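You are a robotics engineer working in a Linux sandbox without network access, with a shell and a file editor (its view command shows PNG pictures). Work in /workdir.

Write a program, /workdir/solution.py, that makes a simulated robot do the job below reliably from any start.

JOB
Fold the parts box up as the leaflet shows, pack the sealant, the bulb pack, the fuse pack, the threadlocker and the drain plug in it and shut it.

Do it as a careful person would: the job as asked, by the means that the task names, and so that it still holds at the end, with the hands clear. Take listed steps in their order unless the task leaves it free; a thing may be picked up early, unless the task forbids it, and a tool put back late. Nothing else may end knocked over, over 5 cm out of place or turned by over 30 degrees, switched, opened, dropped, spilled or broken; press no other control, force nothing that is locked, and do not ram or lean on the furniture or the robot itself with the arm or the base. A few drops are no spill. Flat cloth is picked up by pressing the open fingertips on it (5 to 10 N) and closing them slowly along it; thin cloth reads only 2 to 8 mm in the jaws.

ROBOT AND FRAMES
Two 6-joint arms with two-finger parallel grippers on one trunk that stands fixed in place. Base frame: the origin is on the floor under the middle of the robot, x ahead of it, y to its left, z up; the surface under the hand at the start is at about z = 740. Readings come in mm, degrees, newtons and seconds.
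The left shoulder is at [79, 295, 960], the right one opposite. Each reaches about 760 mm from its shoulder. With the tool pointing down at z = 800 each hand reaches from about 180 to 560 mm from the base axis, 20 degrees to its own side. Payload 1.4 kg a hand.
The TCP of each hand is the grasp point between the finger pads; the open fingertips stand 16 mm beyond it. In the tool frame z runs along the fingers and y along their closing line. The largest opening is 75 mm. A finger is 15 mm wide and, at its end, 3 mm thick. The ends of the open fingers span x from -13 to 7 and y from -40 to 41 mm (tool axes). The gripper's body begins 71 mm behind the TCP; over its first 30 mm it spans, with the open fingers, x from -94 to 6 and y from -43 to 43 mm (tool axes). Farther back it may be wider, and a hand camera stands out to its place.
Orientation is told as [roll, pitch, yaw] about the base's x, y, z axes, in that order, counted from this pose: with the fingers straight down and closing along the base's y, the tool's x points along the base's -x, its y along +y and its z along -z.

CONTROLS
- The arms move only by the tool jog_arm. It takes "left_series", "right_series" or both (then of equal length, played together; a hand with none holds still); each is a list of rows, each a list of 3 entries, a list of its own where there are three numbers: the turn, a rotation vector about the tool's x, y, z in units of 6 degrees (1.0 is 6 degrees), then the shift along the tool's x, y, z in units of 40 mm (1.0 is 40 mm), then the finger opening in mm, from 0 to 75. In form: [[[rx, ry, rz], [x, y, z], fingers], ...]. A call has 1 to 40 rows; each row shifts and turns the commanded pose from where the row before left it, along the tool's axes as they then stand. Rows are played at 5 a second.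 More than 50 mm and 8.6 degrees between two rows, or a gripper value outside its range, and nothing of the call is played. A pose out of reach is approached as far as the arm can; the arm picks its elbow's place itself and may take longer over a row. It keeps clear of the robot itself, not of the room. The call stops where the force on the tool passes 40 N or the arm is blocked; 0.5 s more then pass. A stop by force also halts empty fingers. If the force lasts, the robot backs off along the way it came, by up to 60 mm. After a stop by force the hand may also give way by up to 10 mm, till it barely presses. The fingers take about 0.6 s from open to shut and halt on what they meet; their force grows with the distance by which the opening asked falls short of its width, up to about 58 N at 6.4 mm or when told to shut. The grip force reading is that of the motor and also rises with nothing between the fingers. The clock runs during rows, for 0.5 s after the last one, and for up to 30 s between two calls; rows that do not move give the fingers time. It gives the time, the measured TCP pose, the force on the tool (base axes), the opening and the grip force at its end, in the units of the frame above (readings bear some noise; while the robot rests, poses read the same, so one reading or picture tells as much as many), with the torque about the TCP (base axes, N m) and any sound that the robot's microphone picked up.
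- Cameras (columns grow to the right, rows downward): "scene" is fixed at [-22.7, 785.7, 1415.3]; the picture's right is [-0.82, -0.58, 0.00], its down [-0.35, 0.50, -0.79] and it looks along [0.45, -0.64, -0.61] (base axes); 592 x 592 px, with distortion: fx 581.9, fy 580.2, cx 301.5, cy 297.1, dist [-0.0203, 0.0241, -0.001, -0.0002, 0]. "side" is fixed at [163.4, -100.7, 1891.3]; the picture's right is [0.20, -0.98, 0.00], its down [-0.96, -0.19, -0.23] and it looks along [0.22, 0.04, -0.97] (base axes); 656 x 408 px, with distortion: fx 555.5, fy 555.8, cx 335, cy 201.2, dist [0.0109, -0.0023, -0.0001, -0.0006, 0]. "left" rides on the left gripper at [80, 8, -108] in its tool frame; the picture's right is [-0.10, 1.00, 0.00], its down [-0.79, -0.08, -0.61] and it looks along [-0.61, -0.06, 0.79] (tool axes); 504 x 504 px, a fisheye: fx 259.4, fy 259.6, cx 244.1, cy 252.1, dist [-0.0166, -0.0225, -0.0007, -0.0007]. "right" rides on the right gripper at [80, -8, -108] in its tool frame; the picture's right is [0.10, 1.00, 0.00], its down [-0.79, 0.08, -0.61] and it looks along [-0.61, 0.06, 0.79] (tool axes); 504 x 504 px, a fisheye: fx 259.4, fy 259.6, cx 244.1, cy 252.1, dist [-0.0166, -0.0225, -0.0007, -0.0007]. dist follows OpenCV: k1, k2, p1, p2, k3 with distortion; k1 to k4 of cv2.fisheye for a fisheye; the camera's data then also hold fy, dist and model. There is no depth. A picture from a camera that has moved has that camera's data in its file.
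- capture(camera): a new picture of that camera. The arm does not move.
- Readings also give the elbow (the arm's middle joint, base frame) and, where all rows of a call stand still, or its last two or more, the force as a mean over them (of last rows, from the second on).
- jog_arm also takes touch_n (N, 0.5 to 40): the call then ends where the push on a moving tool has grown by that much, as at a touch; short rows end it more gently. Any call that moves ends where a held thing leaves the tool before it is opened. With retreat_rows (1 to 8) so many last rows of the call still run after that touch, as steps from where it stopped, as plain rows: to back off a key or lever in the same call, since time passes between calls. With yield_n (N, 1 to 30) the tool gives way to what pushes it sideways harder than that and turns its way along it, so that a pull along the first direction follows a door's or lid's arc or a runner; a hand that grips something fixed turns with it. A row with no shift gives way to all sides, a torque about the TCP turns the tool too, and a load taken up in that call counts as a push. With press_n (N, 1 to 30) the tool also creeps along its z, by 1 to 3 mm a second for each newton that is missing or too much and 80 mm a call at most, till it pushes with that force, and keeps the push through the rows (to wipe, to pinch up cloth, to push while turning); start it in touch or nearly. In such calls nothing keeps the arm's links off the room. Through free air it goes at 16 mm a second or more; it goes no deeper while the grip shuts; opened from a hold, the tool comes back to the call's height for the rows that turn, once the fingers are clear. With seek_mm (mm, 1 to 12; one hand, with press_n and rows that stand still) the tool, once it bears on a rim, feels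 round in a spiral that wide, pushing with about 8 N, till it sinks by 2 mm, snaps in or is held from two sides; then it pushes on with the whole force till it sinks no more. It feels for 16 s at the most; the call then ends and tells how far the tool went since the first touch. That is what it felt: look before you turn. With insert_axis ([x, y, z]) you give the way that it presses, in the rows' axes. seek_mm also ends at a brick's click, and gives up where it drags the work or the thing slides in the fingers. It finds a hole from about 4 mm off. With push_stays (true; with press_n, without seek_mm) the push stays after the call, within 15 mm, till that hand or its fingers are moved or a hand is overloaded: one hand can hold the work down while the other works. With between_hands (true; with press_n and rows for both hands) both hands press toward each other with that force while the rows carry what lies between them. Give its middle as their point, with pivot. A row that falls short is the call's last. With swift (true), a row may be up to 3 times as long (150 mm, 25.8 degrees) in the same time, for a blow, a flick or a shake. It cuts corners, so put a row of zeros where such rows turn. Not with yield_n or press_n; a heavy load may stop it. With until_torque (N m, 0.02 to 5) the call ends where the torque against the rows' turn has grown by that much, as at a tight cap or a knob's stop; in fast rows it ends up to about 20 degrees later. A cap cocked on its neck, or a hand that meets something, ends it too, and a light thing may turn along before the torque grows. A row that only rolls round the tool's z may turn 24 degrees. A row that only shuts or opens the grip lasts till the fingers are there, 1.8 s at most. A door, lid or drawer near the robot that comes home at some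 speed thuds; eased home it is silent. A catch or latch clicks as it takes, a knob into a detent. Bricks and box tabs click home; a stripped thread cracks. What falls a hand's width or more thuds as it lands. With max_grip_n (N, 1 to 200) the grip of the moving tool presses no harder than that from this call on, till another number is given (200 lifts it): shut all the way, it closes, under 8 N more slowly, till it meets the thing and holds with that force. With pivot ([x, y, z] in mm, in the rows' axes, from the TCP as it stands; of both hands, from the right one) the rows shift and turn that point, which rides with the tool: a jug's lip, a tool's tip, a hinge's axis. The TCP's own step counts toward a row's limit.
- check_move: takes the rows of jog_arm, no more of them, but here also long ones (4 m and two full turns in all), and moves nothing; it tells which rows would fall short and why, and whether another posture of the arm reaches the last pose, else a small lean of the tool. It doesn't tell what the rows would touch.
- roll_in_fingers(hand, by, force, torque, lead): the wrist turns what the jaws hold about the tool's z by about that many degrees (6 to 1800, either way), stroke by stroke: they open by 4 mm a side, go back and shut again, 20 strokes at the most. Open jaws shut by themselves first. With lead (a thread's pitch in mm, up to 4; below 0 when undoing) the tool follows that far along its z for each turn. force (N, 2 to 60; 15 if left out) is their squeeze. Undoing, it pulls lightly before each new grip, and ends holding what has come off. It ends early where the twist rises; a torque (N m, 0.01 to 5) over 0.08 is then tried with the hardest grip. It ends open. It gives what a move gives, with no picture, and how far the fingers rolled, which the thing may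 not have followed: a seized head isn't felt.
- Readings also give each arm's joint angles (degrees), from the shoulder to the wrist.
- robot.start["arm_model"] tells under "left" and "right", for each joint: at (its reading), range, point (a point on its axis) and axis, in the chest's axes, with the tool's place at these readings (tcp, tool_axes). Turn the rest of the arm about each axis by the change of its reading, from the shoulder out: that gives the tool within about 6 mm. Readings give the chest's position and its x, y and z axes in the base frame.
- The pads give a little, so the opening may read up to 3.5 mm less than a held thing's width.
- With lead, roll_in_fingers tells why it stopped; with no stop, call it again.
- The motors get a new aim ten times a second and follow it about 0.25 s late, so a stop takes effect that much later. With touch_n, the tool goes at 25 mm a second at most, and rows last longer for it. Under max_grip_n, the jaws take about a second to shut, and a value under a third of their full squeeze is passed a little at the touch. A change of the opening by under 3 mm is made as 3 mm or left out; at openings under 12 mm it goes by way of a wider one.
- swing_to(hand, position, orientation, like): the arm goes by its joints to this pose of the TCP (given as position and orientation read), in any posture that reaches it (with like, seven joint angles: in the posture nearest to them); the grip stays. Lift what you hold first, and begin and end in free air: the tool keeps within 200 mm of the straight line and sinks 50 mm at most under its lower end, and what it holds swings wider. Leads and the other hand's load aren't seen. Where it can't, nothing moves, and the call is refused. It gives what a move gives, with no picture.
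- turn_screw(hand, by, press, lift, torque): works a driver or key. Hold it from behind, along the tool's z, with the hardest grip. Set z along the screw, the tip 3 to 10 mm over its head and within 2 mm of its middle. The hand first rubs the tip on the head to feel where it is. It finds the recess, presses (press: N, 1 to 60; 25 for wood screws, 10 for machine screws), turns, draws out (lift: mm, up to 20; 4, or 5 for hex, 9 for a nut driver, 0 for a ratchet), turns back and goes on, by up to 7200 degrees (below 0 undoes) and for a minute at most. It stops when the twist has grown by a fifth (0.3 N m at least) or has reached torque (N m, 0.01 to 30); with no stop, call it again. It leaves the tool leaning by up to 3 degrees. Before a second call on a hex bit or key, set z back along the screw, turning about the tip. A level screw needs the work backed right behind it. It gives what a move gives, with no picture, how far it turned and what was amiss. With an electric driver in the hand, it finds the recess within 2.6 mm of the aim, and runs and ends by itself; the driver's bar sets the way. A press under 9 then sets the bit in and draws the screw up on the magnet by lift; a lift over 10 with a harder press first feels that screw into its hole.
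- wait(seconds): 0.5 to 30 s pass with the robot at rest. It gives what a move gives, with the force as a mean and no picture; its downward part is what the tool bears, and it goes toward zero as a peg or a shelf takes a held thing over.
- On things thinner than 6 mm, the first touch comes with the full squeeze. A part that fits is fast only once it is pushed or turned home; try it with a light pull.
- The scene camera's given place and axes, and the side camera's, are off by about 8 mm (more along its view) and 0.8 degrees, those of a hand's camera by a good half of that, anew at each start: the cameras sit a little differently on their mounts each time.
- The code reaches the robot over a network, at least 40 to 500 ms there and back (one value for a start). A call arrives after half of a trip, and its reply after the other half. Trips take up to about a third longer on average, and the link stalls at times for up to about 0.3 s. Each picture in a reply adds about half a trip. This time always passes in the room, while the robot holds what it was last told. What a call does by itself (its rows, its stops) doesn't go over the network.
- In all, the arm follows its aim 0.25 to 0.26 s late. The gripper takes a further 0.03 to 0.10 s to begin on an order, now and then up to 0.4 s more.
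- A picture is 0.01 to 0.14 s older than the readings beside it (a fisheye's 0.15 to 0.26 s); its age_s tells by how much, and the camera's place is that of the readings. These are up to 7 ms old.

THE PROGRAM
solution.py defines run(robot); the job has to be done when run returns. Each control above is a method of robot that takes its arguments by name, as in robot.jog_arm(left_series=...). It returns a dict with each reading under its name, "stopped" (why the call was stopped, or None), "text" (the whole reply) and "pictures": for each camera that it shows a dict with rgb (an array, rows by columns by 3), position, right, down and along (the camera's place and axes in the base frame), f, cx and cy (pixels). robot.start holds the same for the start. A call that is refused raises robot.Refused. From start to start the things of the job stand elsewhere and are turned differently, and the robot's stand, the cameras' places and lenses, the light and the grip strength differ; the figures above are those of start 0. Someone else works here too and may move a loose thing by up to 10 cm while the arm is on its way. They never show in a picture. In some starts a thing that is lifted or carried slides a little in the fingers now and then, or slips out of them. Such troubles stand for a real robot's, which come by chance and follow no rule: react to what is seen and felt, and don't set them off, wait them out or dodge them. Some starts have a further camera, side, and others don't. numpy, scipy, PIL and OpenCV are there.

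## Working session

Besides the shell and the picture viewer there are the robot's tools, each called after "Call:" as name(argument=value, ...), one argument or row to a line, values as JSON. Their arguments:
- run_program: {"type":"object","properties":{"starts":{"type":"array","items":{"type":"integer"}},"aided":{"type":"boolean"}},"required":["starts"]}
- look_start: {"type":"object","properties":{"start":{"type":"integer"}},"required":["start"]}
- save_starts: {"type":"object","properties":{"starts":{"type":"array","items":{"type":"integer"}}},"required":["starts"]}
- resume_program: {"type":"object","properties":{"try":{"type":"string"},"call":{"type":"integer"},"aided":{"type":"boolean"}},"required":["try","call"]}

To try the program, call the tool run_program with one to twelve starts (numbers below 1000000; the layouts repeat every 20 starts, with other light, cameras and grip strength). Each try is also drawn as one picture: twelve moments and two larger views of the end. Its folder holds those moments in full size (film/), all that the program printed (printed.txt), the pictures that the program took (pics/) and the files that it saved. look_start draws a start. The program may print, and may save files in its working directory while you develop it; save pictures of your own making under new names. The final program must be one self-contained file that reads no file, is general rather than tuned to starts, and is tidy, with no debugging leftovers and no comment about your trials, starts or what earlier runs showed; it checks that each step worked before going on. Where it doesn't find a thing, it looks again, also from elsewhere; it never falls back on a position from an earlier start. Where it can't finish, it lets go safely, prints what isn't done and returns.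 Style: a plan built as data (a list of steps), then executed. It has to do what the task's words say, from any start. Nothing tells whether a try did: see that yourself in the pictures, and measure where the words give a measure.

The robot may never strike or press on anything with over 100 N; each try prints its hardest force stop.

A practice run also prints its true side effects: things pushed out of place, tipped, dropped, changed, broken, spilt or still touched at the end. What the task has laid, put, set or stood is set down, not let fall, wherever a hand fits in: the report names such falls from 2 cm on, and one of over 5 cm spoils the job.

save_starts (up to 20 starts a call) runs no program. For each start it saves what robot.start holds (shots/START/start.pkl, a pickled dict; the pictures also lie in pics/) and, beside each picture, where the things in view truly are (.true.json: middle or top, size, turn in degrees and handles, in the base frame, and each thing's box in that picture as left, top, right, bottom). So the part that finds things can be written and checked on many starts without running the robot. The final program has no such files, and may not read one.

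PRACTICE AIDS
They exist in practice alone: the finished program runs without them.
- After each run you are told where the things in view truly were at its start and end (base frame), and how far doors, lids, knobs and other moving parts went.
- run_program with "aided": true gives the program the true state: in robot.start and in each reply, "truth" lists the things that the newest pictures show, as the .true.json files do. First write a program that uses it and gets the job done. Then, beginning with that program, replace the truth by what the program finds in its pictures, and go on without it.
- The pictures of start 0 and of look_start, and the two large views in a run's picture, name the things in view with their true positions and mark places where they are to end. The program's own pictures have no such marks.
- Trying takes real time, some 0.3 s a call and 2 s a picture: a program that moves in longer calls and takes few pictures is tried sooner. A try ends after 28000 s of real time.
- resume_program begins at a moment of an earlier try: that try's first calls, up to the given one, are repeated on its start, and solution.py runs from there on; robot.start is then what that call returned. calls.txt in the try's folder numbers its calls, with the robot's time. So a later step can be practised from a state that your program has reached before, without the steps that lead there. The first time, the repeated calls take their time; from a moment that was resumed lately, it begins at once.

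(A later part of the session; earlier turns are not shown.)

```bash
cd /workdir && cat src/p8_plan.py
```

```text
# ---------------------------------------------------------------- the plan

# How the idle hand holds the box: what takes hold, what lets go, and the arguments of the former.
Hold = namedtuple("Hold", "take free how")
GRIPPING_FRONT = Hold(Folder.grip_front, Folder.ungrip_front, ())
PRESSING_FRONT = Hold(Folder.press_front, Folder.free_front, ())
ON_FLOOR, ON_FRONT_WALL, ON_LID, BESIDE_WINGS, BESIDE_FLAP = (
    Hold(Folder.press_card, Folder.free_card, spot) for spot in ((0, 60), (-15, -124, 45), (0, 235), (0, 135, 30), (0, 158, 38)))

# A step of folding: `states` are those that the box may be in after it, `kept` has the least angles of its creases
# then, or their bounds, `span` names where the box is to lie, and `needs` an earlier step that it builds on.
Fold = namedtuple("Fold", "title action hand how hold states kept span needs", defaults=(None, None))
Need = namedtuple("Need", "title kept")
Chore = namedtuple("Chore", "title action how needs", defaults=((), None))


def crack(hand, name, **how):
    return Fold(f"lift the {name}", Folder.break_crease, hand, dict(how, name=name), None,
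                [{name: LIFTED}], {name: 14}, "borne" if "near" in name else "far")


def side(end, **how):
    name, ears = f"{end} side", [f"{end} front ear", f"{end} back ear"]
    how = dict(name=name, along=-55, yaw=90, pitch=38, peak=156, press=19, dwell=15, **how)
    states = [{name: (35, 125)} | dict.fromkeys(ears, (-70, 10)), {name: (0, 35)} | dict.fromkeys(ears, 0)]
    return Fold(f"fold up the {name}", Folder.fold_over, "front", how, ON_FLOOR, states, {name: 90}, end,
                Need(f"lift the {name}", {name: 24}))


def ear(hand, end, hold, peak, pitch=0):
    name = f"{end} {hand} ear"
    return Fold(f"turn in the {name}", Folder.fold_ear, hand, dict(side=end, end=hand, peak=peak, dwell=3, pitch=pitch), hold,
                [{name: (-60, 100)}], {name: 78}, "near")


def wing(end, **how):
    name = f"{end} wing"
    how = dict(name=name, along=18, yaw=-90, pitch=38, peak=162, press=16, dwell=1, **how)
    return Fold(f"fold up the {name}", Folder.fold_over, "back", how, BESIDE_WINGS,
                [{name: (0, 130)}], {name: 90}, end,
                Need(f"lift the {name}", {name: 24}))


RAISED = [{"front wall": (0, 80), "inner wall": (0, 60)}]
ROLLED = [LOCKED, {"front wall": (35, 75), "inner wall": (50, 140)}]
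SHUT = [{"back wall": 88, "lid": (68, 98), "flap": 88}, {"back wall": (30, 85), "lid": (0, 70), "flap": 70}]
PLAN = [
    Chore("look round", "look_round"),
    Chore("make room and bring the blank near", "settle"),
    crack("front", "inner wall", along=0, yaw=0, pitch=15, angle=54),
    crack("front", "far side", along=-60, yaw=90, pitch=15),
    crack("back", "far wing", along=10, yaw=-90),
    crack("back", "flap", along=0, yaw=0),
    side("far"),
    crack("back", "near wing", along=10, yaw=-90, angle=42, inward=0.25),
    crack("front", "near side", along=-60, yaw=90, angle=42, inward=0.27),
    side("near", opening=74, roll=3),
    ear("back", "far", ON_FRONT_WALL, 156, 15),
    ear("back", "near", ON_FRONT_WALL, 156),
    ear("front", "far", ON_LID, 152, 10),
    ear("front", "near", ON_LID, 152),
    Fold("raise the front wall", Folder.raise_front, "front", {}, ON_LID, RAISED, {"front wall": 35}),
    Fold("break the crease of the wall top", Folder.break_wall_top, "front", {}, ON_LID, RAISED, {"front wall": 35}),
    Fold("roll the inner wall in", Folder.roll_front, "front", {}, ON_LID, ROLLED, {"inner wall": 160}),
    Fold("press the tabs home", Folder.press_tabs, "front", {}, ON_LID, ROLLED, {"inner wall": 160},
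         needs=Need("roll the inner wall in", {"inner wall": 160})),
    Fold("fold up the back wall", Folder.swing_back, "back", {}, GRIPPING_FRONT,
         [{"back wall": (0, 55), "lid": 0, "flap": (5, 50)}], {"back wall": (-5, 12)}, "near"),
    wing("near", opening=66),
    wing("far", look_from=-45),
    Fold("fold up the flap", Folder.fold_over, "back",
         dict(name="flap", along=0, yaw=0, pitch=15, peak=120, press=18, dwell=1, roll=-25, opening=30), BESIDE_FLAP,
         [{"flap": (0, 110)}], {"flap": 55}, "near", "lift the flap"),
    *(Chore(f"pack the {name}", "pack", (name,)) for name in KINDS),
    Fold("lift the lid", Folder.lift_lid, "back", {}, GRIPPING_FRONT, [{"back wall": (0, 45)}], {"back wall": 9}),
    Fold("raise the lid", Folder.raise_back, "back", {}, GRIPPING_FRONT,
         [{"back wall": (5, 85), "lid": 10}], {"back wall": 28}),
    Fold("tuck the lid in", Folder.shut_lid, "back", {}, PRESSING_FRONT, SHUT, {"lid": 81}),
    Fold("press the lid home", Folder.press_lid, "back", {}, None, SHUT, {"lid": 89},
         needs=Need("tuck the lid in", {"lid": 81})),
]
STEPS = {step.title: step for step in PLAN}


class Job:
    """Works through a plan; each step is checked, and tried again if it did not do."""

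    def __init__(self, robot):
        self.bench = Bench(robot)
        self.folder = self.packer = None
        self.holder, self.hold = None, None
        self.unmeasured = False                         # the box has been worked on but not seen since

    def look_round(self):
        self.bench.survey()
        self.folder = Folder(self.bench)
        self.packer = Packer(self.bench, self.folder.station_in(self.folder.spans["near"]))

    def settle(self):
        """Brings the box to its station."""
        self.let_go()
        self.packer.make_room()
        for _ in range(3):
            if self.folder.astray() > 5:
                self.folder.lead_to_station() if self.bench.box.locked else self.folder.slide_to_station()
        if self.folder.astray() > 15:
            raise Trouble("the box does not come to its place")

    def pack(self, name):
        self.let_go()
        if self.folder.astray() > 30:
            self.settle()
        self.packer.pack(name)

    def let_go(self):
        holder, hold = self.holder, self.hold
        self.holder, self.hold = None, None
        if hold:
            hold.free(self.folder, holder)

    def fold(self, step):
        arm = self.folder.arms[step.hand]
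        idle = self.bench.hands.other(arm)
        if self.unmeasured:
            raise Trouble("it is not known how the box stands")
        self.folder.span = self.folder.spans.get(step.span, self.folder.span)
        shut = self.bench.box.angles["lid"] > 70
        if self.folder.astray() > 30 and not shut or step.span and not self.folder.in_span():
            self.settle()
        if (self.holder, self.hold) != (idle, step.hold):
            self.let_go()
            self.bench.go_to(arm if step.hold else idle, *PARKED)
            if step.hold:
                step.hold.take(self.folder, idle, *step.hold.how)
                self.holder, self.hold = idle, step.hold
        step.action(self.folder, arm, **step.how)

    def recover(self):
        """Frees both hands after something has gone wrong."""
        for arm in sorted(self.bench.arms.values(), key=lambda arm: arm is self.holder):
            try:
                self.let_go() if arm is self.holder else self.bench.back_off(arm)
            except Trouble as trouble:
                print(f"The {arm.name} hand is not free yet: {trouble}.")

    def attempt(self, step):
        """Tries a step once and tells whether it is done. One that is cut short counts if the box shows the change."""
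        shows = isinstance(step, Fold) and not self.holds(step)
        try:
            self.fold(step) if isinstance(step, Fold) else getattr(self, step.action)(*step.how)
        except Trouble as trouble:
            print(f"While trying to {step.title}: {trouble}.")
            self.recover()
            return isinstance(step, Fold) and self.has_kept(step, [False]) and shows
        return isinstance(step, Chore) or self.has_kept(step, [True, False])

    def holds(self, step):
        """Whether the creases stand as a step is to leave them, or as a later one needs them."""
        bounds = {name: angles if np.ndim(angles) else (angles, 360) for name, angles in step.kept.items()}
        return all(least <= self.bench.box.angles[name] <= most for name, (least, most) in bounds.items())

    def has_kept(self, step, looks):
        """Measures the creases of a step; each look is taken from where the hand is or from above."""
        arm, self.unmeasured = self.folder.arms[step.hand], True
        try:
            for from_here in looks:
                self.bench.measure(arm, step.states, from_here)
                self.unmeasured = False
                if self.holds(step):
                    return True
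        except Trouble as trouble:
            print(f"After trying to {step.title}: {trouble}.")
        return False

    def achieve(self, step, tries=7):
        """Tries a step until it is done, making good in between what it builds on."""
        for _ in range(tries):
            if self.attempt(step):
                return True
            if step.needs and not self.holds(step.needs) and not self.achieve(STEPS[step.needs.title], 2):
                break
        return False

    def work(self, plan):
        """Gives the steps that could not be done."""
        return list(itertools.dropwhile(self.achieve, plan))

    def finish(self):
        self.recover()
        for arm in self.bench.arms.values():
            try:
                self.bench.go_to(arm, *PARKED)
            except Trouble as trouble:
                print(f"The {arm.name} hand stays where it is: {trouble}.")


def run(robot):
    job = Job(robot)
    try:
        left = job.work(PLAN)
    finally:
        job.finish()
    print("Not done: " + "; ".join(step.title for step in left) if left else "The box is folded, packed and shut.")
```

```bash
cd /workdir && grep -n "needs\|Need\|lift the" src_A/p8_plan.py; cat src/p1_geometry.py
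```

```text
11:# must then have kept, `span` names where the box is to lie, and `needs` an earlier step that it builds on.
12:Fold = namedtuple("Fold", "title action hand how hold states least span needs", defaults=(None, None))
13:Chore = namedtuple("Chore", "title action how needs", defaults=((), None))
17:    return Fold(f"lift the {name}", Folder.break_crease, hand, dict(how, name=name), None,
25:    return Fold(f"fold up the {name}", Folder.fold_over, "front", how, ON_FLOOR, states, {name: 90}, end, f"lift the {name}")
38:                [{name: (0, 130)}], {name: 90}, end, f"lift the {name}")
63:         needs="roll the inner wall in"),
68:         [{"flap": (0, 110)}], {"flap": 55}, "near", "lift the flap"),
70:    Fold("lift the lid", Folder.lift_lid, "back", {}, GRIPPING_FRONT, [{"back wall": (0, 45)}], {"back wall": 7}),
74:    Fold("press the lid home", Folder.press_lid, "back", {}, None, SHUT, {"lid": 89}, needs="tuck the lid in"),
171:            if step.needs and not self.holds(STEPS[step.needs]) and not self.achieve(STEPS[step.needs], 2):
"""Folds the parts box up, packs the five things in it and shuts it.

The job is the list PLAN at the end of this file. The hands' cameras find the flat blank, the leaflet's stand and
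the things; the blank also tells where the soft arms truly are. One hand holds the box while the other one folds.
After each step a model of the box is fitted to a picture, and the step is tried again if its creases have not kept
their angles. Lengths are in mm, angles in degrees and forces in newtons.
"""
import itertools
import math
import re
from collections import namedtuple
from contextlib import suppress
from functools import partial

import cv2
import numpy as np
from scipy import ndimage
from scipy.optimize import least_squares
from scipy.spatial.transform import Rotation

# ---------------------------------------------------------------- geometry (mm, degrees, newtons)

X, Y, Z = np.eye(3)
MIRROR = np.diag([1.0, -1.0, 1.0, 1.0])
FINGERS_DOWN = np.diag([-1.0, 1.0, -1.0])
TABLE = 740.0


class Trouble(Exception):
    """A step could not be done as it was meant."""


def vec(*values):
    return np.array(values, float)


def norm(v):
    return float(np.linalg.norm(v))


def cos_sin(angle):
    return math.cos(math.radians(angle)), math.sin(math.radians(angle))


def rx(angle):
    c, s = cos_sin(angle)
    return np.array([[1, 0, 0], [0, c, -s], [0, s, c]])


def ry(angle):
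    c, s = cos_sin(angle)
    return np.array([[c, 0, s], [0, 1, 0], [-s, 0, c]])


def rz(angle):
    c, s = cos_sin(angle)
    return np.array([[c, -s, 0], [s, c, 0], [0, 0, 1]])


def turn(rotation_vector):
    return cv2.Rodrigues(np.radians(np.asarray(rotation_vector, float)))[0]


def turn_of(matrix):
    return Rotation.from_matrix(matrix).as_rotvec(degrees=True)


def frame(rotation=None, origin=(0, 0, 0)):
    T = np.eye(4)
    if rotation is not None:
        T[:3, :3] = rotation
    T[:3, 3] = origin
    return T


def inverse(T):
    return frame(T[:3, :3].T, -T[:3, :3].T @ T[:3, 3])


def apply(T, points):
    return np.asarray(points, float) @ T[:3, :3].T + T[:3, 3]


def about(point, axis, angle):
    """The turn about a line."""
    R = turn(np.asarray(axis, float) * angle)
    return frame(R, point - R @ point)


def shifted(T, shift):
    return frame(origin=shift) @ T


def heading(T):
    return math.degrees(math.atan2(T[1, 0], T[0, 0]))


def wrapped(angle, period=360.0):
    return (angle + period / 2) % period - period / 2


def fingertip(finger=0, opening=0.0):
    """The inner edge of one finger's end (finger +1 or -1) in the tool frame; 0 is between them."""
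    return vec(1, finger * opening / 2, 16)


def hand_pose(point, yaw=0.0, pitch=0.0, roll=0.0, at=fingertip()):
    """The pose that puts the tool's point `at` on `point`.

    Pitch leans the hand to its camera's side; roll points the fingers toward the tool's +y.
    """
    R = rz(yaw) @ ry(-pitch) @ rx(roll) @ FINGERS_DOWN
    return frame(R, np.asarray(point, float) - R @ at)


def between(A, B, count, at=np.zeros(3)):
    """Poses from A (left out) to B, along which the tool's point `at` goes straight."""
    rotation = turn_of(A[:3, :3].T @ B[:3, :3])
    a, b = apply(A, at), apply(B, at)
    poses = []
    for k in range(1, count + 1):
        R = A[:3, :3] @ turn(rotation * k / count)
        poses.append(frame(R, a + (b - a) * k / count - R @ at))
    return poses


def steps_between(A, B, shift, rotation):
    far = norm(A[:3, 3] - B[:3, 3]) / shift
    turned = norm(turn_of(A[:3, :3].T @ B[:3, :3])) / rotation
    return max(1, math.ceil(max(far, turned)))


# ---------------------------------------------------------------- the arms' build

SIDE = {"left": 1, "right": -1}
JOINT_RANGE = np.array([[-148, 173], [-88, 118], [2, 175], [-88, 88], [2, 178], [-118, 118.0]])
UPPER_ARM, FOREARM, ELBOW_BEND, WRIST, HAND, HAND_OFFSET = 264.0, 252.24, 13.76, 74.0, 166.3, 44.0
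JOINT_STIFFNESS = vec(80, 80, 80, 12, 12, 10)       # N m per radian
CHEST_PLATE = (vec(-200, -430, 800), vec(150, 430, 850))
TRUNK = (vec(-200, -30, 0), vec(150, 30, 850))


def arm_chain(side, q):
    """The tool's pose, the joints' places from the shoulder out, and the wrist link's axes."""
    swing = rz(-side * q[0])
    shoulder = vec(60, 300 * side, 960) + 20 * swing[:, 0]
    elbow = shoulder + UPPER_ARM * (swing @ ry(q[1]))[:, 2]
    wrist = elbow + FOREARM * (swing @ ry(q[1] + q[2] - ELBOW_BEND))[:, 2]
    link = swing @ ry(q[1] + q[2] + q[3])
    cuff = wrist + WRIST * link[:, 2]
    R = link @ rx(-side * (q[4] - 90)) @ rz(-side * q[5])
    return frame(R, cuff + R @ vec(HAND_OFFSET, 0, HAND)), (shoulder, elbow, wrist, cuff), link


def forward(side, q):
    return arm_chain(side, q)[0]


def joints_for(side, T):
    """The joint angles for a tool pose, and how far they stay from their ends (below 0: too far)."""
    R = T[:3, :3]
    cuff = T[:3, 3] - R @ vec(HAND_OFFSET, 0, HAND) - vec(60, 300 * side, 960)
    swing = math.degrees(math.atan2(cuff[1], cuff[0]))
    local = rz(-swing) @ R
    aside = math.degrees(math.asin(min(1.0, max(-1.0, local[1, 2]))))
    pitch = math.degrees(math.atan2(local[0, 2], local[2, 2])) % 360
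    rest = (ry(pitch) @ rx(-aside)).T @ local
    c, s = cos_sin(pitch)
    out, up = math.hypot(cuff[0], cuff[1]) - 20 - WRIST * s, cuff[2] - WRIST * c
    bend = (out * out + up * up - UPPER_ARM ** 2 - FOREARM ** 2) / (2 * UPPER_ARM * FOREARM)
    bend = math.acos(min(1.0, max(-1.0, bend)))
    lift = math.degrees(math.atan2(out, up)
                        - math.atan2(FOREARM * math.sin(bend), UPPER_ARM + FOREARM * math.cos(bend)))
    elbow = math.degrees(bend) + ELBOW_BEND
    q = vec(-side * swing, lift, elbow, pitch - lift - elbow, 90 + side * aside, -side * heading(rest))
    stretch = math.degrees(bend) - 15 - max(0.0, math.hypot(out, up) - UPPER_ARM - FOREARM)
    return q, min((q - JOINT_RANGE[:, 0]).min(), (JOINT_RANGE[:, 1] - q).min(), stretch)


def jacobian(side, q, at):
    """How the tool's point `at` moves with each joint, in metres per radian."""
    here = apply(forward(side, q), at)
    moved = [apply(forward(side, q + 1e-3 * step), at) for step in np.eye(6)]
    return (np.array(moved) - here).T / (1000 * math.radians(1e-3))


def beads(a, b, count, radius):
    return np.c_[np.linspace(a, b, count), np.full(count, radius)]


FINGER_BALLS = np.array([[1, 1, 12, 4], [-3, 3, 2, 7], [-1, 6, -16, 8], [-22, 6, -16, 9], [-5, 13, -38, 13],
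                         [-30, 13, -40, 13], [-55, 13, -48, 10], [-82, 13, -55, 11.0]])
BODY_BALLS = np.vstack([[[x, y, -70, 15] for x in (-7, -44, -81) for y in (-33, 0, 33)], [[-82, 0, -98, 17]],
                        beads((-44, 0, -105), (-44, 0, -165), 3, 30), beads((0, 0, -123), (60, 7, -123), 4, 8),
                        [[88, 8, -120, 20]]])
FINGER_BALL_COUNT = 2 * len(FINGER_BALLS)
HAND_BALL_COUNT = FINGER_BALL_COUNT + len(BODY_BALLS)


def arm_balls(side, q, opening):
    """Balls (x, y, z, radius) that cover the fingers, the hand and the arm, in that order."""
    T, (shoulder, elbow, wrist, cuff), link = arm_chain(side, q)
    finger = FINGER_BALLS + vec(0, opening / 2, 0, 0)
    hand = np.vstack([finger, finger * vec(1, -1, 1, 1), BODY_BALLS * vec(1, side, 1, 1)])
    hand[:, :3] = apply(T, hand[:, :3])
    crook = elbow - 60 * (rz(-side * q[0]) @ ry(q[1] + q[2]))[:, 0]
    housings = [[*(wrist + link @ vec(-40, 0, 35)), 30], [*(wrist + 35 * link[:, 2]), 28],
                [*(cuff - 50 * link[:, 0]), 32], [*(cuff - 72 * link[:, 0]), 32]]
    return np.vstack([hand, housings, beads(crook, wrist, 7, 30), beads(shoulder, elbow, 6, 36)[2:]])


def gap_to_balls(balls, others):
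    apart = np.linalg.norm(balls[:, None, :3] - others[None, :, :3], axis=2)
    return float((apart - balls[:, None, 3] - others[None, :, 3]).min())


def gap_to_block(balls, low, high, pose=None):
    centres = balls[:, :3] if pose is None else apply(inverse(pose), balls[:, :3])
    outside = np.maximum(0, np.maximum(low - centres, centres - high))
    return float((np.linalg.norm(outside, axis=1) - balls[:, 3]).min())
```

```bash
cd /workdir && cat src/p6_fold.py | head -260
```

```text
# ---------------------------------------------------------------- folding

HEEL = vec(7, 0, 16)                                    # what touches first when the hand leans to its camera's side
HANDY = (359, 389)                                      # the span of x in which the hands reach all of the box
LIFTED = (-2, 50)                                       # the angles that a panel may keep once it has been lifted
SPINE = [(0, -80, 0), (0, 200, 0)]
SPOTS = {"front": [("inner wall", -165), ("front wall", -110), ("floor", -20)],
         "back": [("flap", 308), ("lid", 240), ("far wing", 228), ("lid", 170)]}


class Folder:
    """The hand movements that fold the box. Poses are told in the box's frame."""

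    def __init__(self, bench):
        self.bench, self.box, self.hands = bench, bench.box, bench.hands
        names = ("left", "right") if self.box.mirrored else ("right", "left")
        self.front, self.back = (bench.arms[name] for name in names)
        self.arms = {"front": self.front, "back": self.back}
        self.spans = self.choose_spans()
        self.span = self.spans["far"]

    def way(self, pose, opening=None, force=(0, 0, 0), at=fingertip()):
        flip = vec(1, -1, 1) if self.box.mirrored else 1
        return Way(self.box.tool_pose(pose), opening, self.box.pose[:3, :3] @ np.asarray(force, float), at * flip)

    # ---- bringing the blank to where both hands can work at it

    def lying_at(self, x):
        return (MIRROR if self.box.mirrored else np.eye(4)) @ frame(None, (x, -38, TABLE))

    def choose_spans(self):
        """Where the box may lie: off the stand to work on its far side, off the chest to work on its near side,
        and far enough on the table to press behind its near creases."""
        outline = np.c_[RIM_POINT, np.zeros(len(RIM_POINT))]
        far = next((x for x in range(HANDY[1], 338, -2) if self.bench.gap_to_fixtures(carried(outline, self.lying_at(x))) > 9), 338)
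        spans = {name: (min(HANDY[0], most - 16), most) for name, most in (("far", far), ("near", min(HANDY[1], far + 28)))}
        least = np.clip(self.bench.table_edge + 96, spans["near"][0], 400)
        return spans | {"borne": (least, max(spans["near"][1], least + 16))}

    def station_in(self, span):
        return self.lying_at(np.clip(np.mean(HANDY), span[0] + 8, span[1] - 8))

    @property
    def station(self):
        return self.station_in(self.span)

    def astray(self):
        """How far the floor's rim or the lid's lies off its place at the station; sideways it counts half."""
        return (abs(apply(self.box.pose, SPINE) - apply(self.station, SPINE)) * (1, 0.5, 0)).max()

    def in_span(self):
        return self.astray() < 20 and all(self.span[0] < x < self.span[1] for x in apply(self.box.pose, SPINE)[:, 0])

    def pressing(self, arm, spot, z, force=0, opening=24):
        x, y, pitch, turned = spot
        yaw = (90 - turned) * (1 if arm is self.front else -1)
        return self.way(hand_pose((x, y, z), yaw, pitch, at=HEEL), opening, (0, 0, -force), HEEL)

    def slid(self, pose, share=1):
        """A pressing hand's pose on the way to the station. It goes a little farther, as the card lags behind it."""
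        move, start = self.station @ inverse(self.box.pose), self.box.pose[:3, 3]
        path = (move @ pose - pose)[:3, 3]
        lag = min(12, 4.5 + 0.15 * norm(path)) * unit(path) - 3 * X
        return shifted(about(start, Z, heading(move) * share) @ pose, (self.station[:3, 3] - start + lag) * share)

    def spot_to_slide(self, role):
        """Where a hand can press on flat card and reach all the way to the station."""
        arm, frames = self.arms[role], panel_frames(self.box.angles)

        def ease(spot):
            low, high = (self.pressing(arm, spot, z).pose for z in (2, 70))
            poses = [low, high, self.slid(low), self.slid(high)]
            body = arm.balls_at(arm.reach(shifted(low, 12 * Z))[0], 60)[:HAND_BALL_COUNT]
            return min(8, self.box.gap(body) - 3, *(self.bench.leeway(arm, pose, 60) for pose in poses))

        return max(((x, y, pitch, turned) for name, y in SPOTS[role] if apply(frames[name], (0, y, 0))[2] < 4
                    for x in (0, -45, 45, 108) if inside_outline(vec(x, y)[None], PANELS[name].outline)[0]
                    for pitch in (15, 30, 45) for turned in (0, 25, 50, 75, -25)), key=ease)

    def slide_to_station(self, press=13):
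        """Both hands press on the card and slide it over the table. The soft arms catch up as the press eases."""
        def heels():
            return np.array([apply(arm.pose, HEEL) * (1, 1, 0) for arm in spots])

        spots = {arm: self.spot_to_slide(role) for role, arm in self.arms.items()}
        for arm, spot in spots.items():
            self.bench.travel(arm, self.pressing(arm, spot, 70, opening=60))
        for heights, step in (([(10, 0)], 20), ([(2, 0), (2, press)], 4)):
            self.hands.move({arm: [self.pressing(arm, spot, *height, None) for height in heights]
                             for arm, spot in spots.items()}, step=step)
        paths, before = {}, heels()
        count = int(max(norm((self.slid(arm.aim) - arm.aim)[:3, 3]) for arm in spots) / 8) + 2
        for arm in spots:
            poses = [self.slid(arm.aim, share) for share in np.linspace(0, 1, count)]
            force = press * (0.35 * unit((poses[1] - poses[0])[:3, 3]) - Z)
            easing = [Way(poses[-1], None, force * share, HEEL) for share in np.linspace(0.9, 0.2, 8)]
            paths[arm] = [Way(pose, None, force, HEEL) for pose in poses] + easing
        self.hands.move(paths, step=20, still=1)
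        after = before + 0.85 * (heels() - before)
        yaw = math.degrees(math.asin(np.cross(unit(before[1] - before[0]), unit(after[1] - after[0]))[2]))
        self.box.pose = shifted(about(before[0], Z, yaw) @ self.box.pose, after[0] - before[0])
        for arm in spots:
            arm.aim = shifted(arm.pose, 3 * Z)
        self.hands.move({arm: [Way(arm.aim), Way(shifted(arm.aim, 68 * Z))] for arm in spots}, step=20)
        self.bench.measure(self.front)

    def lead_to_station(self):
        """One hand takes the box by its finished front wall and leads it over the table."""
        self.bench.go_to(self.back, *PARKED)
        self.grip_front(self.front)
        self.bench.note_box_at(self.station)
        self.hands.track(self.front, [self.gripping_front(28, 0, 2)], step=6, rotation=2)
        self.ungrip_front(self.front)
        self.bench.measure(self.front)

    # ---- holding the box for the other hand

    def press_card(self, arm, x, y, pitch=40):
        """Presses the card on the table with the fingertips."""
        def at_height(z, force=0):
            return self.pressing(arm, (x, y, pitch, 0), z, force)

        self.bench.approach(arm, lambda: at_height(75))
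        self.bench.move(arm, at_height(12), step=20)
        self.bench.move(arm, at_height(2), at_height(2, 22), step=4)
        self.box.rock_onto("back wall" if y > PANELS["back wall"].hinge[1] else "floor")

    def free_card(self, arm, height=70):
        """Takes off the force, then lifts the fingertips straight up to that height."""
        rise = TABLE + height - apply(arm.aim, fingertip())[2]
        self.box.rock_onto("floor")
        self.bench.move(arm, Way(arm.aim), Way(shifted(arm.aim, Z * max(0, rise))), step=20)

    def gripping_front(self, z, opening, force=0):
        return self.way(hand_pose((30, -78, z), 0, 10), opening, (0, 0, -force))

    def grip_front(self, arm):
        """Grips the front wall, so that the box can neither slide nor tip."""
        self.bench.approach(arm, lambda: self.gripping_front(90, 32))
        self.bench.move(arm, self.gripping_front(28, 32), step=12)
        self.bench.move(arm, self.gripping_front(28, 0), still=4, max_grip_n=35)
        self.bench.move(arm, self.gripping_front(28, 0, 10))

    def ungrip_front(self, arm):
        self.bench.move(arm, self.gripping_front(28, 0), self.gripping_front(28, 32), max_grip_n=200)
        self.bench.move(arm, self.gripping_front(90, 32), step=15, still=2)

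    def on_front(self, y, z, force=0):
        at = fingertip(1, 14)
        return self.way(hand_pose((40, y, z), 0, 0, 55, at), 14, (0, 0, -force), at)

    def press_front(self, arm):
        """Presses on the front wall's top, with the hand leaning out of the lid's way."""
        self.bench.approach(arm, lambda: self.on_front(-95, 95))
        self.bench.move(arm, self.on_front(-78, 63), step=12)
        self.bench.move(arm, self.on_front(-77.5, 55), self.on_front(-77.5, 55, 18), step=4)

    def free_front(self, arm):
        self.bench.move(arm, self.on_front(-77, 56), self.on_front(-85, 62), self.on_front(-135, 66), step=10)

    # ---- single panels

    def break_crease(self, arm, name, along, yaw, pitch=0, angle=45, press=27, inward=0.14):
        """Lifts a flat panel: one fingertip presses behind the crease, the other takes its edge, and the hand rolls."""
        panel = PANELS[name]
        out, axis = panel.outward, fold_axis(name)
        behind = 16 if name == "inner wall" else 9      # the wall top is too narrow to press on
        span = panel.length + behind
        inner = -np.sign(rz(yaw)[:, 1] @ out)
        point = panel.hinge + abs(axis) * along - behind * out + Z * (CARD / 2 - 1)

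        def rolled(by, opening, height=0, force=0, command=None):
            at = fingertip(inner, opening) + vec(6 * (pitch > 0), 0, 0)
            pose = about(point, axis, by - 3.5) @ hand_pose(point, yaw, pitch, at=at)
            return self.way(shifted(pose, Z * height), opening if command is None else command, -force * (Z + inward * out), at)

        wide, tight = min(75, span + 7), span - 3
        for last in (False, True):
            self.bench.approach(arm, lambda: rolled(6, wide, 35))
            self.bench.move(arm, rolled(6, wide, 9), step=20)
            self.bench.move(arm, rolled(4, wide), rolled(0, wide, force=press), step=4)
            self.bench.move(arm, rolled(0, tight, force=press, command=0), still=4, max_grip_n=17)
            self.bench.move(arm, *(rolled(by, tight, force=np.interp(by, (24, 42), (press, press - 6)), command=0)
                                   for by in range(3, angle + 1, 3)), step=12)
            slipped = arm.width < panel.length - 7
            self.bench.move(arm, rolled(angle, tight, force=press - 9, command=wide), rolled(angle, wide),
                            rolled(angle - 10, wide, 50), step=15, still=2, max_grip_n=200)
            if last or not slipped:
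                break
            self.bench.measure(arm, [{name: LIFTED}])

    def fold_over(self, arm, name, along, yaw, pitch, peak, press, dwell, roll=0, opening=56, look_from=16):
        """Takes a raised panel by its edge, folds it over as far as `peak` and keeps it pressed there."""
        panel, start = PANELS[name], min(88, self.box.angles[name])
        out, axis, length, radius = panel.outward, fold_axis(name), panel.length, 35
        hinge = panel.hinge + abs(axis) * along
        at = fingertip(np.sign(rz(yaw)[:, 1] @ out), opening) + 6 * X

        def tip(u, z, push=0, toward=90):
            c, s = cos_sin(toward)
            return self.way(hand_pose(hinge + u * out + z * Z, yaw, pitch, roll, at), opening, push * (c * Z - s * out), at)

        def behind(angle, push=0, gap=1.4):
            (c, s), lever = cos_sin(angle), np.interp(angle, (120, 150), (radius, length - 13.5))
            return tip(lever * c + gap * s, lever * s - gap * c, push, min(160, 1.25 * angle - 22.5))

        def felt():
            spot = apply(inverse(self.box.pose) @ arm.pose, tip(0, 0).at) - hinge
            return math.degrees(math.atan2(spot[2], spot @ out)) % 360

        def resistance(angle):
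            return 5 * min(1, (angle - start + 5) / 55)

        def at_edge(angle):
            c, s = cos_sin(angle)
            below = np.interp(angle, (start, start + 30), (depth, 9))
            return tip(length * c - 9 * max(0, 1 - angle / 70), length * s - below, resistance(angle))

        edge = length * vec(*cos_sin(start))
        depth = min(edge[1] - 4, length - radius)
        self.bench.approach(arm, lambda: tip(edge[0] + 10, edge[1] + 35))
        self.bench.move(arm, tip(edge[0] + 10, edge[1] - depth), step=15)
        self.bench.move(arm, *map(at_edge, np.arange(start, 94, 8)))
        ways = [behind(angle, resistance(angle)) for angle in (104, 120, 136) if angle <= peak]
        trim = self.hands.track(arm, ways, within=4, step=5)
        if peak > 136:
            self.bench.move(arm, *(behind(136 + (peak - 136) * share, 5 + (press - 5) * share)._replace(trim=trim * (1 - share))
                                   for share in (0.3, 0.6, 1)), step=4, still=2)
            for more in (4, 8):
                if felt() < peak - 1:
                    self.bench.move(arm, behind(peak, press + more), still=2)
        self.hands.robot.wait(seconds=dwell)
        self.bench.move(arm, *(behind(angle, gap=4) for angle in np.arange(peak - 10, 85, -12)),
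                        tip(16, radius), tip(16, length + 25), tip(look_from, length + 30), step=14, still=2)

    def fold_ear(self, arm, side, end, peak, dwell, pitch=0):
        """Grips an ear of a standing side and turns it in about its crease, as far as `peak`."""
        s, e = {"far": 1, "near": -1}[side], {"back": 1, "front": -1}[end]
        wall = side + " side"
        hinge = vec(101.5 * s, 78.2 * e, 35)
        grip = hand_pose(hinge + Y * e * (39 + 5 * s), -90 * s * e, np.interp(self.box.pose[0, 3], (370, 386), (pitch, 0)))
        rest = self.box.angles[f"{side} {end} ear"]

        def turned(angle, opening, height=0, lean=88, first=-90):
            """Up to the angle `first` the fingers only push the ear, and the hand does not turn with it."""
            pose = about(hinge, Z, s * e * angle) @ grip
            pose = about(apply(pose, fingertip()), Z, s * e * max(0, first - angle)) @ pose
            return self.way(shifted(about(PANELS[wall].hinge, fold_axis(wall), lean - 90) @ pose, Z * height), opening)

        def ease(first):
            return min(8, *(self.bench.leeway(arm, turned(angle, 0, first=first).pose, 50) for angle in (rest, first)))

        first = max(np.arange(rest, rest + 70, 3), key=ease)
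        wide, lean = min(75, 30 + first - rest), self.box.angles[wall]
        self.bench.approach(arm, lambda: turned(rest, wide, 55, lean, first))
        self.bench.move(arm, turned(rest, wide, 0, lean, first), step=15)
        self.bench.move(arm, *(turned(rest + (first - rest) * share, wide * (1 - share) + 13 * share, first=first)
                               for share in (0.25, 0.5, 0.75, 1)))
        self.bench.move(arm, turned(first, 0), still=4, max_grip_n=25)
        self.bench.move(arm, *(turned(angle, 0) for angle in np.linspace(first, peak, 20)[1:]),
```

```bash
cd /workdir && sed -n 260,500p src/p6_fold.py
```

```text
        self.bench.move(arm, *(turned(angle, 0) for angle in np.linspace(first, peak, 20)[1:]),
                        step=10, rotation=8, still=5 * dwell)
        self.bench.move(arm, *(turned(angle, 0) for angle in np.linspace(peak, 86, 9)[1:]), turned(86, 0, lean=95),
                        step=10, rotation=8.2)
        self.bench.move(arm, turned(86, 26, lean=95), still=1, max_grip_n=200)
        self.bench.move(arm, turned(86, 26, 55, 95), step=20, still=2)

    # ---- the double front wall

    @staticmethod
    def on_inner_wall(wall, curl, along):
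        """A point on the inner wall's outer face, `along` from its crease."""
        return apply(panel_frames(FLAT | {"front wall": wall, "inner wall": curl})["inner wall"], (0, -141.3 - along, 0))

    def raise_front(self, arm, x=-5, pitch=30):
        """Scoops under the inner wall's edge, grips it, curls it over and raises the front wall with it."""
        def scoop(point, force=(0, 0, 0)):
            at = fingertip(-1, 32) + 6 * X
            return self.way(about(point, X, 45) @ hand_pose(point + x * X, 0, pitch, 0, at), 32, force, at)

        def held(wall, curl, opening=0, drawn=0, force=(0, 0, 0)):
            point = self.on_inner_wall(wall, curl, 22 + drawn) + x * X
            pose = hand_pose(point, 0, pitch, 0, fingertip(-1, CARD) + 6 * X)
            return self.way(about(point, X, 90 - wall - curl) @ pose, opening, force)

        self.bench.approach(arm, lambda: scoop(vec(0, -206, 40)))
        edge = self.on_inner_wall(self.box.angles["front wall"], self.box.angles["inner wall"], 50.9)
        self.bench.move(arm, scoop(vec(0, -206, 14)), step=15)
        self.bench.move(arm, scoop(vec(0, -206, 6)), scoop(vec(0, edge[1] + 12, 6)),
                        scoop(self.on_inner_wall(8, 37, 22), (0, 2, 2)), held(8, 37, 13), step=5)
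        self.bench.move(arm, held(8, 37), still=4, max_grip_n=40)
        path = [held(8 + 82 * share, 37 + 3 * share, force=(0, 2 + 2 * share, -2.5)) for share in np.linspace(0, 1, 16)[1:]]
        self.bench.move(arm, *path, step=10, rotation=7.5, still=1)
        self.hands.track(arm, path[-1:], within=4, still=10)
        self.bench.move(arm, held(70, 34), held(52, 26), step=10, rotation=7.5)
        self.bench.move(arm, held(52, 26, 22), held(52, 26, 22, 55), step=15, max_grip_n=200, still=2)

    def break_wall_top(self, arm, x=-5, pitch=30):
        """Grips the inner wall and the narrow wall top together and bends them about the front wall's upper crease."""
        def held(wall, facing, opening=0, drawn=0):
            crease = apply(panel_frames(FLAT | {"front wall": wall})["front wall"], PANELS["wall top"].hinge + x * X)
            pose = hand_pose(crease + (drawn - 1) * Z, 0, pitch, 0, HEEL)
            return self.way(about(crease, X, 90 - facing) @ pose, opening, at=HEEL)

        rest = np.cumsum([self.box.angles["front wall"], self.box.angles["inner wall"]])
        self.bench.approach(arm, lambda: held(*rest, 24, 80))
        self.bench.move(arm, held(*rest, 24, 15), step=15)
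        self.hands.track(arm, [held(*rest, 24)], within=1.5, times=2)
        self.bench.move(arm, held(*rest), still=4, max_grip_n=200)
        self.bench.move(arm, *(held(*angles) for angles in np.linspace(rest, (90, 135), 9)[1:]), rotation=7.5, still=3)
        self.bench.move(arm, held(70, 100), held(52, 75), step=10, rotation=7.5)
        self.bench.move(arm, held(52, 75, 24), held(52, 75, 24, 80), step=15, still=2)

    def roll_front(self, arm, along=32):
        """One fingertip turns the inner wall down over the ears; then both fingers squeeze it home."""
        def prongs(point, roll, opening, force=(0, 0)):
            at = fingertip(1, opening)
            return self.way(hand_pose(point, 0, 0, roll, at), opening, (0, *force), at)

        def pushing(facing):
            wall = np.interp(facing, (first, max(160, first + 50)), (rest, 91))
            roll, inward, down = (np.interp(facing, (140, 160, 180, 215, 245), values) for values in (
                (45, 42, 28, 5, 0), (3, 5, 5, 4, 2), (1, 2, 3, 4, 3)))
            point = self.on_inner_wall(wall, facing - wall, along + np.interp(facing, (200, 245), (0, 6)))
            outside = -83.5 - 48 * cos_sin(wall)[0] - 20 * (facing < 135)
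            return prongs(point, roll, min(75, (point[1] - outside) / cos_sin(roll)[0]), (inward, -down))

        rest = self.box.angles["front wall"]
        first = rest + self.box.angles["inner wall"]
        touch = self.on_inner_wall(rest, first - rest, along)
        self.bench.approach(arm, lambda: prongs(touch + vec(0, -45, 25), 45, 50))
        self.bench.move(arm, prongs(touch + vec(0, -14, 2), 45, 50), step=15)
        self.hands.track(arm, map(pushing, np.arange(245, first + 5, -17)[::-1]), step=6, times=2, within=4)
        self.bench.move(arm, prongs((0, -55, 20), 0, 36, (-1, -3)), prongs((0, -52, 12), -3, 38, (0, -3)),
                        prongs((0, -51, 5), -5, 40, (0, -5)), step=4, still=1)
        self.hook_tabs(arm)

    def hook_tabs(self, arm):
        """Squeezes the inner wall upright at its foot, then rolls the hand, which shears the tabs down into their slots."""
        def squeezing(roll, opening, down, height=7, command=0):
            at = fingertip(-1, opening)
            pose = about(vec(0, -83, 53), X, min(0, roll + 5)) @ hand_pose((0, -83, height), 0, 0, max(roll, -5), at)
            return self.way(pose, command, (0, 0, -down), at)

        self.bench.move(arm, squeezing(-5, 26, 3), still=4, max_grip_n=25)
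        self.bench.move(arm, squeezing(-5, 16, 2), still=4, max_grip_n=200)
        self.bench.move(arm, squeezing(-3, 10, 4, 9), still=1, max_grip_n=12)
        for roll in (-10, -15, -20):
            self.bench.move(arm, squeezing(roll, 10 - 0.6 * (roll + 5), 7, 9), rotation=3, still=1)
        self.bench.move(arm, squeezing(-20, 19, 0, 13, 24), still=1, max_grip_n=200)
        self.bench.move(arm, squeezing(-20, 25, 0, 17, 34), squeezing(0, 15, 0, 17, 50))
        self.bench.move(arm, squeezing(0, 15, 0, 118, 50), step=20, still=2)

    def press_tabs(self, arm, press=24):
        """Presses on the wall's top, in the middle and then over each tab, until both have clicked home."""
        def on_top(x, z, force=0):
            return self.way(hand_pose((x, -78, z), 90), 20, (0, 0, -force))

        self.bench.approach(arm, lambda: on_top(0, 85))
        for x in (0, 55, -55):
            self.bench.move(arm, on_top(x, 85), on_top(x, 60), step=10)
            self.bench.move(arm, on_top(x, 55), on_top(x, 55, press), step=4, still=2)
            self.bench.move(arm, on_top(x, 55), on_top(x, 110), step=12, still=2)
            if self.hands.heard.count("click") >= 2:
                break

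    # ---- the lid

    @staticmethod
    def on_lid(name, along, depth, wall, lid, flap=0, x=0):
        """A point of the lid or the flap at these angles: `along` from its crease and `depth` from its outer face."""
        angles = FLAT | {"back wall": wall, "lid": lid, "flap": flap}
        return apply(panel_frames(angles)[name], (x, PANELS[name].hinge[1] + along, depth))

    def holding_flap(self, wall, lid, flap, opening=0, drawn=0, force=0):
        point = self.on_lid("flap", 24 + drawn, CARD / 2, wall, lid, flap)
        pose = hand_pose(point, 0, np.interp(wall + flap, (45, 60), (30, 35)))
        return self.way(about(point, X, wall + lid + flap - 90) @ pose, opening, (0, 0, -force))

    def take_flap(self, arm):
        """Grips the flap; if it lies low, one finger scoops it up first. Gives the angles that it is then held at."""
        def scoop(y, z):
            point, at = vec(0, y, max(5, z)), fingertip(1, 32) + 6 * X
            return self.way(about(point, X, -45) @ hand_pose(point, 0, 30, 0, at), 32, at=at)

        wall, lid, flap = (self.box.angles[name] for name in ("back wall", "lid", "flap"))
        if wall + lid + flap < 45:
            _, y, z = self.on_lid("flap", PANELS["flap"].length, 0, wall, lid, flap)
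            wall, flap = wall + 3, 42 - wall - lid
            self.bench.approach(arm, lambda: scoop(y + 15, z + 26))
            self.bench.move(arm, scoop(y + 15, z), step=15)
            self.bench.move(arm, scoop(y + 15, z - 10), scoop(y - 12, z - 10), scoop(*self.on_lid("flap", 22, 0, wall, lid, flap)[1:]),
                            self.holding_flap(wall, lid, flap, 13), step=5)
        else:
            self.bench.approach(arm, lambda: self.holding_flap(wall, lid, flap, 30, 50))
            self.bench.move(arm, self.holding_flap(wall, lid, flap, 30), step=12)
        self.bench.move(arm, self.holding_flap(wall, lid, flap), still=4, max_grip_n=25)
        return wall, lid, flap

    def lead_flap(self, arm, *stages, **options):
        """Leads the gripped flap through stages, each with the angles of back wall, lid and flap."""
        path = [angles for a, b in zip(stages, stages[1:]) for angles in np.linspace(a, b, int(abs(a[0] - b[0]) / 6) + 3)[1:]]
        self.bench.move(arm, *(self.holding_flap(*angles) for angles in path), step=16, **options)
        if arm.width < 1:
            raise Trouble("the flap is not in the fingers")

    def release_flap(self, arm, *angles):
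        self.bench.move(arm, self.holding_flap(*angles, 34), self.holding_flap(*angles, 34, 55), step=15, max_grip_n=200, still=2)

    def swing_back(self, arm):
        """Folds the back wall up against the ears by the lid, and lays both out again, as they don't stand alone."""
        low, upright = (25, 0, 25), (90, 10, -12)
        self.lead_flap(arm, self.take_flap(arm), low, upright, still=2)
        self.lead_flap(arm, upright, low, (0, 0, 45))
        self.bench.move(arm, self.holding_flap(0, 0, 45, force=3), still=15)
        self.release_flap(arm, 4, 0, 42)

    def lift_lid(self, arm):
        """Lifts the lid and the back wall so far that they stay off the table."""
        taken = self.take_flap(arm)
        high, low = (58, 0, min(80, taken[2])), (18, 0, taken[2])
        self.lead_flap(arm, taken, high, still=10)
        self.lead_flap(arm, high, low)
        self.release_flap(arm, *low)

    def pushing_lid(self, wall, lid, along=132, gap=0, force=0, pitch=10, x=0):
        point = self.on_lid("lid", along, -gap, wall, lid, x=x)
        roll = np.interp(wall + lid, (90, 170), (-52, -40))
        c, s = cos_sin(wall + lid)
        return self.way(about(point, X, roll) @ hand_pose(point, 0, pitch), 14, force * vec(0, -s, c))

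    def raise_back(self, arm):
        """Reaches under the lifted lid, pushes the back wall upright, bends the lid a little and eases off again."""
        self.bench.travel(arm, self.pushing_lid(14, 0, 205))
        self.bench.move(arm, self.pushing_lid(5, 0, 185), self.pushing_lid(5, 0), step=12)
        self.bench.move(arm, *(self.pushing_lid(wall, 0, 132, 4, 1.5) for wall in np.linspace(10, 90, 12)), step=14)
        self.bench.move(arm, *(self.pushing_lid(91, lid, 132, 3, 1.5) for lid in np.linspace(0, 25, 5)[1:]), step=14, still=10)
        self.bench.move(arm, self.pushing_lid(90, 10, 132, 5), *(self.pushing_lid(wall, 10, 132, 15) for wall in (80, 65, 50, 38)),
                        self.pushing_lid(36, 10, 136, 30), step=15, still=2)
        self.box.angles = self.box.angles | {"back wall": 39.0, "lid": 10.0}

    def on_top_of_lid(self, lid, reach, roll, opening, force=0, gap=0, wall=88):
        """One fingertip on the lid, `reach` from its front edge."""
        at = fingertip(1, opening)
        point = self.on_lid("lid", PANELS["lid"].length - reach, -gap, wall, lid, x=-15)
        return self.way(hand_pose(point, 0, 18, roll, at), opening, (0, 0, -force), at)

    def on_corner(self, lid, flap, reach, force=(5, -1), low=27, wall=88):
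        """One fingertip on the lid, `reach` from its front edge, and the other on the flap."""
        upper = self.on_lid("lid", PANELS["lid"].length - reach, 0, wall, lid)
        line = upper - self.on_lid("flap", low, 0, wall, lid, flap)
        way = self.on_top_of_lid(lid, reach, math.degrees(math.atan2(line[2], line[1])), norm(line), wall=wall)
        return way._replace(force=self.box.pose[:3, :3] @ (0, *force))

    def shut_lid(self, arm):
        """Pushes the lid over, bends the flap in with the other finger and tucks it behind the front wall."""
        start, bent = self.box.angles["back wall"], min(40, self.box.angles["lid"])
        self.bench.travel(arm, self.pushing_lid(start - 3, self.box.angles["lid"], 132, 22))
        self.bench.move(arm, *(self.pushing_lid(wall, bent, 122, 4, 1, 14, -10) for wall in np.linspace(start, 90, 6)), step=14)
        self.bench.move(arm, *(self.pushing_lid(90, lid, 122, 3, 1, 18, -15) for lid in np.linspace(bent, 44, 6)[1:]), step=14)
        trim = self.hands.track(arm, [self.on_top_of_lid(50, 34, -44, 60), self.on_top_of_lid(50, 38, -22, 60),
                                      self.on_corner(50, 68, 40, (0, 0), 30), self.on_corner(52, 88, 42, (3, -1), 29),
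                                      self.on_corner(56, 106, 46)], within=3, step=5)
        for flap in (114, 120, 128):
            trim = self.hands.track(arm, [self.on_corner(64, flap, 54)], within=3, trim=trim, step=5)
            self.hands.track(arm, [self.on_corner(71, flap, 64), self.on_corner(78, flap - 5, 70)],
                             within=3, times=2, trim=trim, step=5)
            down = [self.on_top_of_lid(lid, 70, -18, 75, 2) for lid in (79, 86)]
            self.hands.track(arm, down, within=4, times=2, trim=trim, step=5, rotation=4)
            if arm.miss(down[-1]) < 10:
                break
            again = [self.on_top_of_lid(72, 52, -18, 75), self.on_corner(74, 70, 52, (0, 0)), self.on_corner(72, 100, 56)]
            self.hands.track(arm, again, within=4, times=2, trim=trim, step=5)
        else:
            raise Trouble("the flap does not go in behind the front wall")
        self.bench.move(arm, self.on_top_of_lid(86, 70, -18, 75, gap=25), self.on_seam(120), step=10, still=2)

    def on_seam(self, z, force=0):
        """One fingertip over the front wall's top and the other over the lid."""
        at = fingertip(-1, 22) + 6 * X
        return self.way(hand_pose((-15, -76.5, z), 0, 25, 0, at), 22, (0, 0, -force), at)

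    def press_lid(self, arm):
        """Presses the lid down flush with the front wall, then leaves it to itself for a while."""
        self.bench.approach(arm, lambda: self.on_seam(120))
        self.bench.move(arm, self.on_seam(80), step=12)
        for force in (10, 18, 26):
            self.bench.move(arm, self.on_seam(56, 3), self.on_seam(56, force), step=4, still=2)
            if apply(arm.pose, HEEL)[2] < TABLE + 59:
                break
        self.bench.move(arm, self.on_seam(56), self.on_seam(130), step=10)
        self.hands.robot.wait(seconds=8)
```

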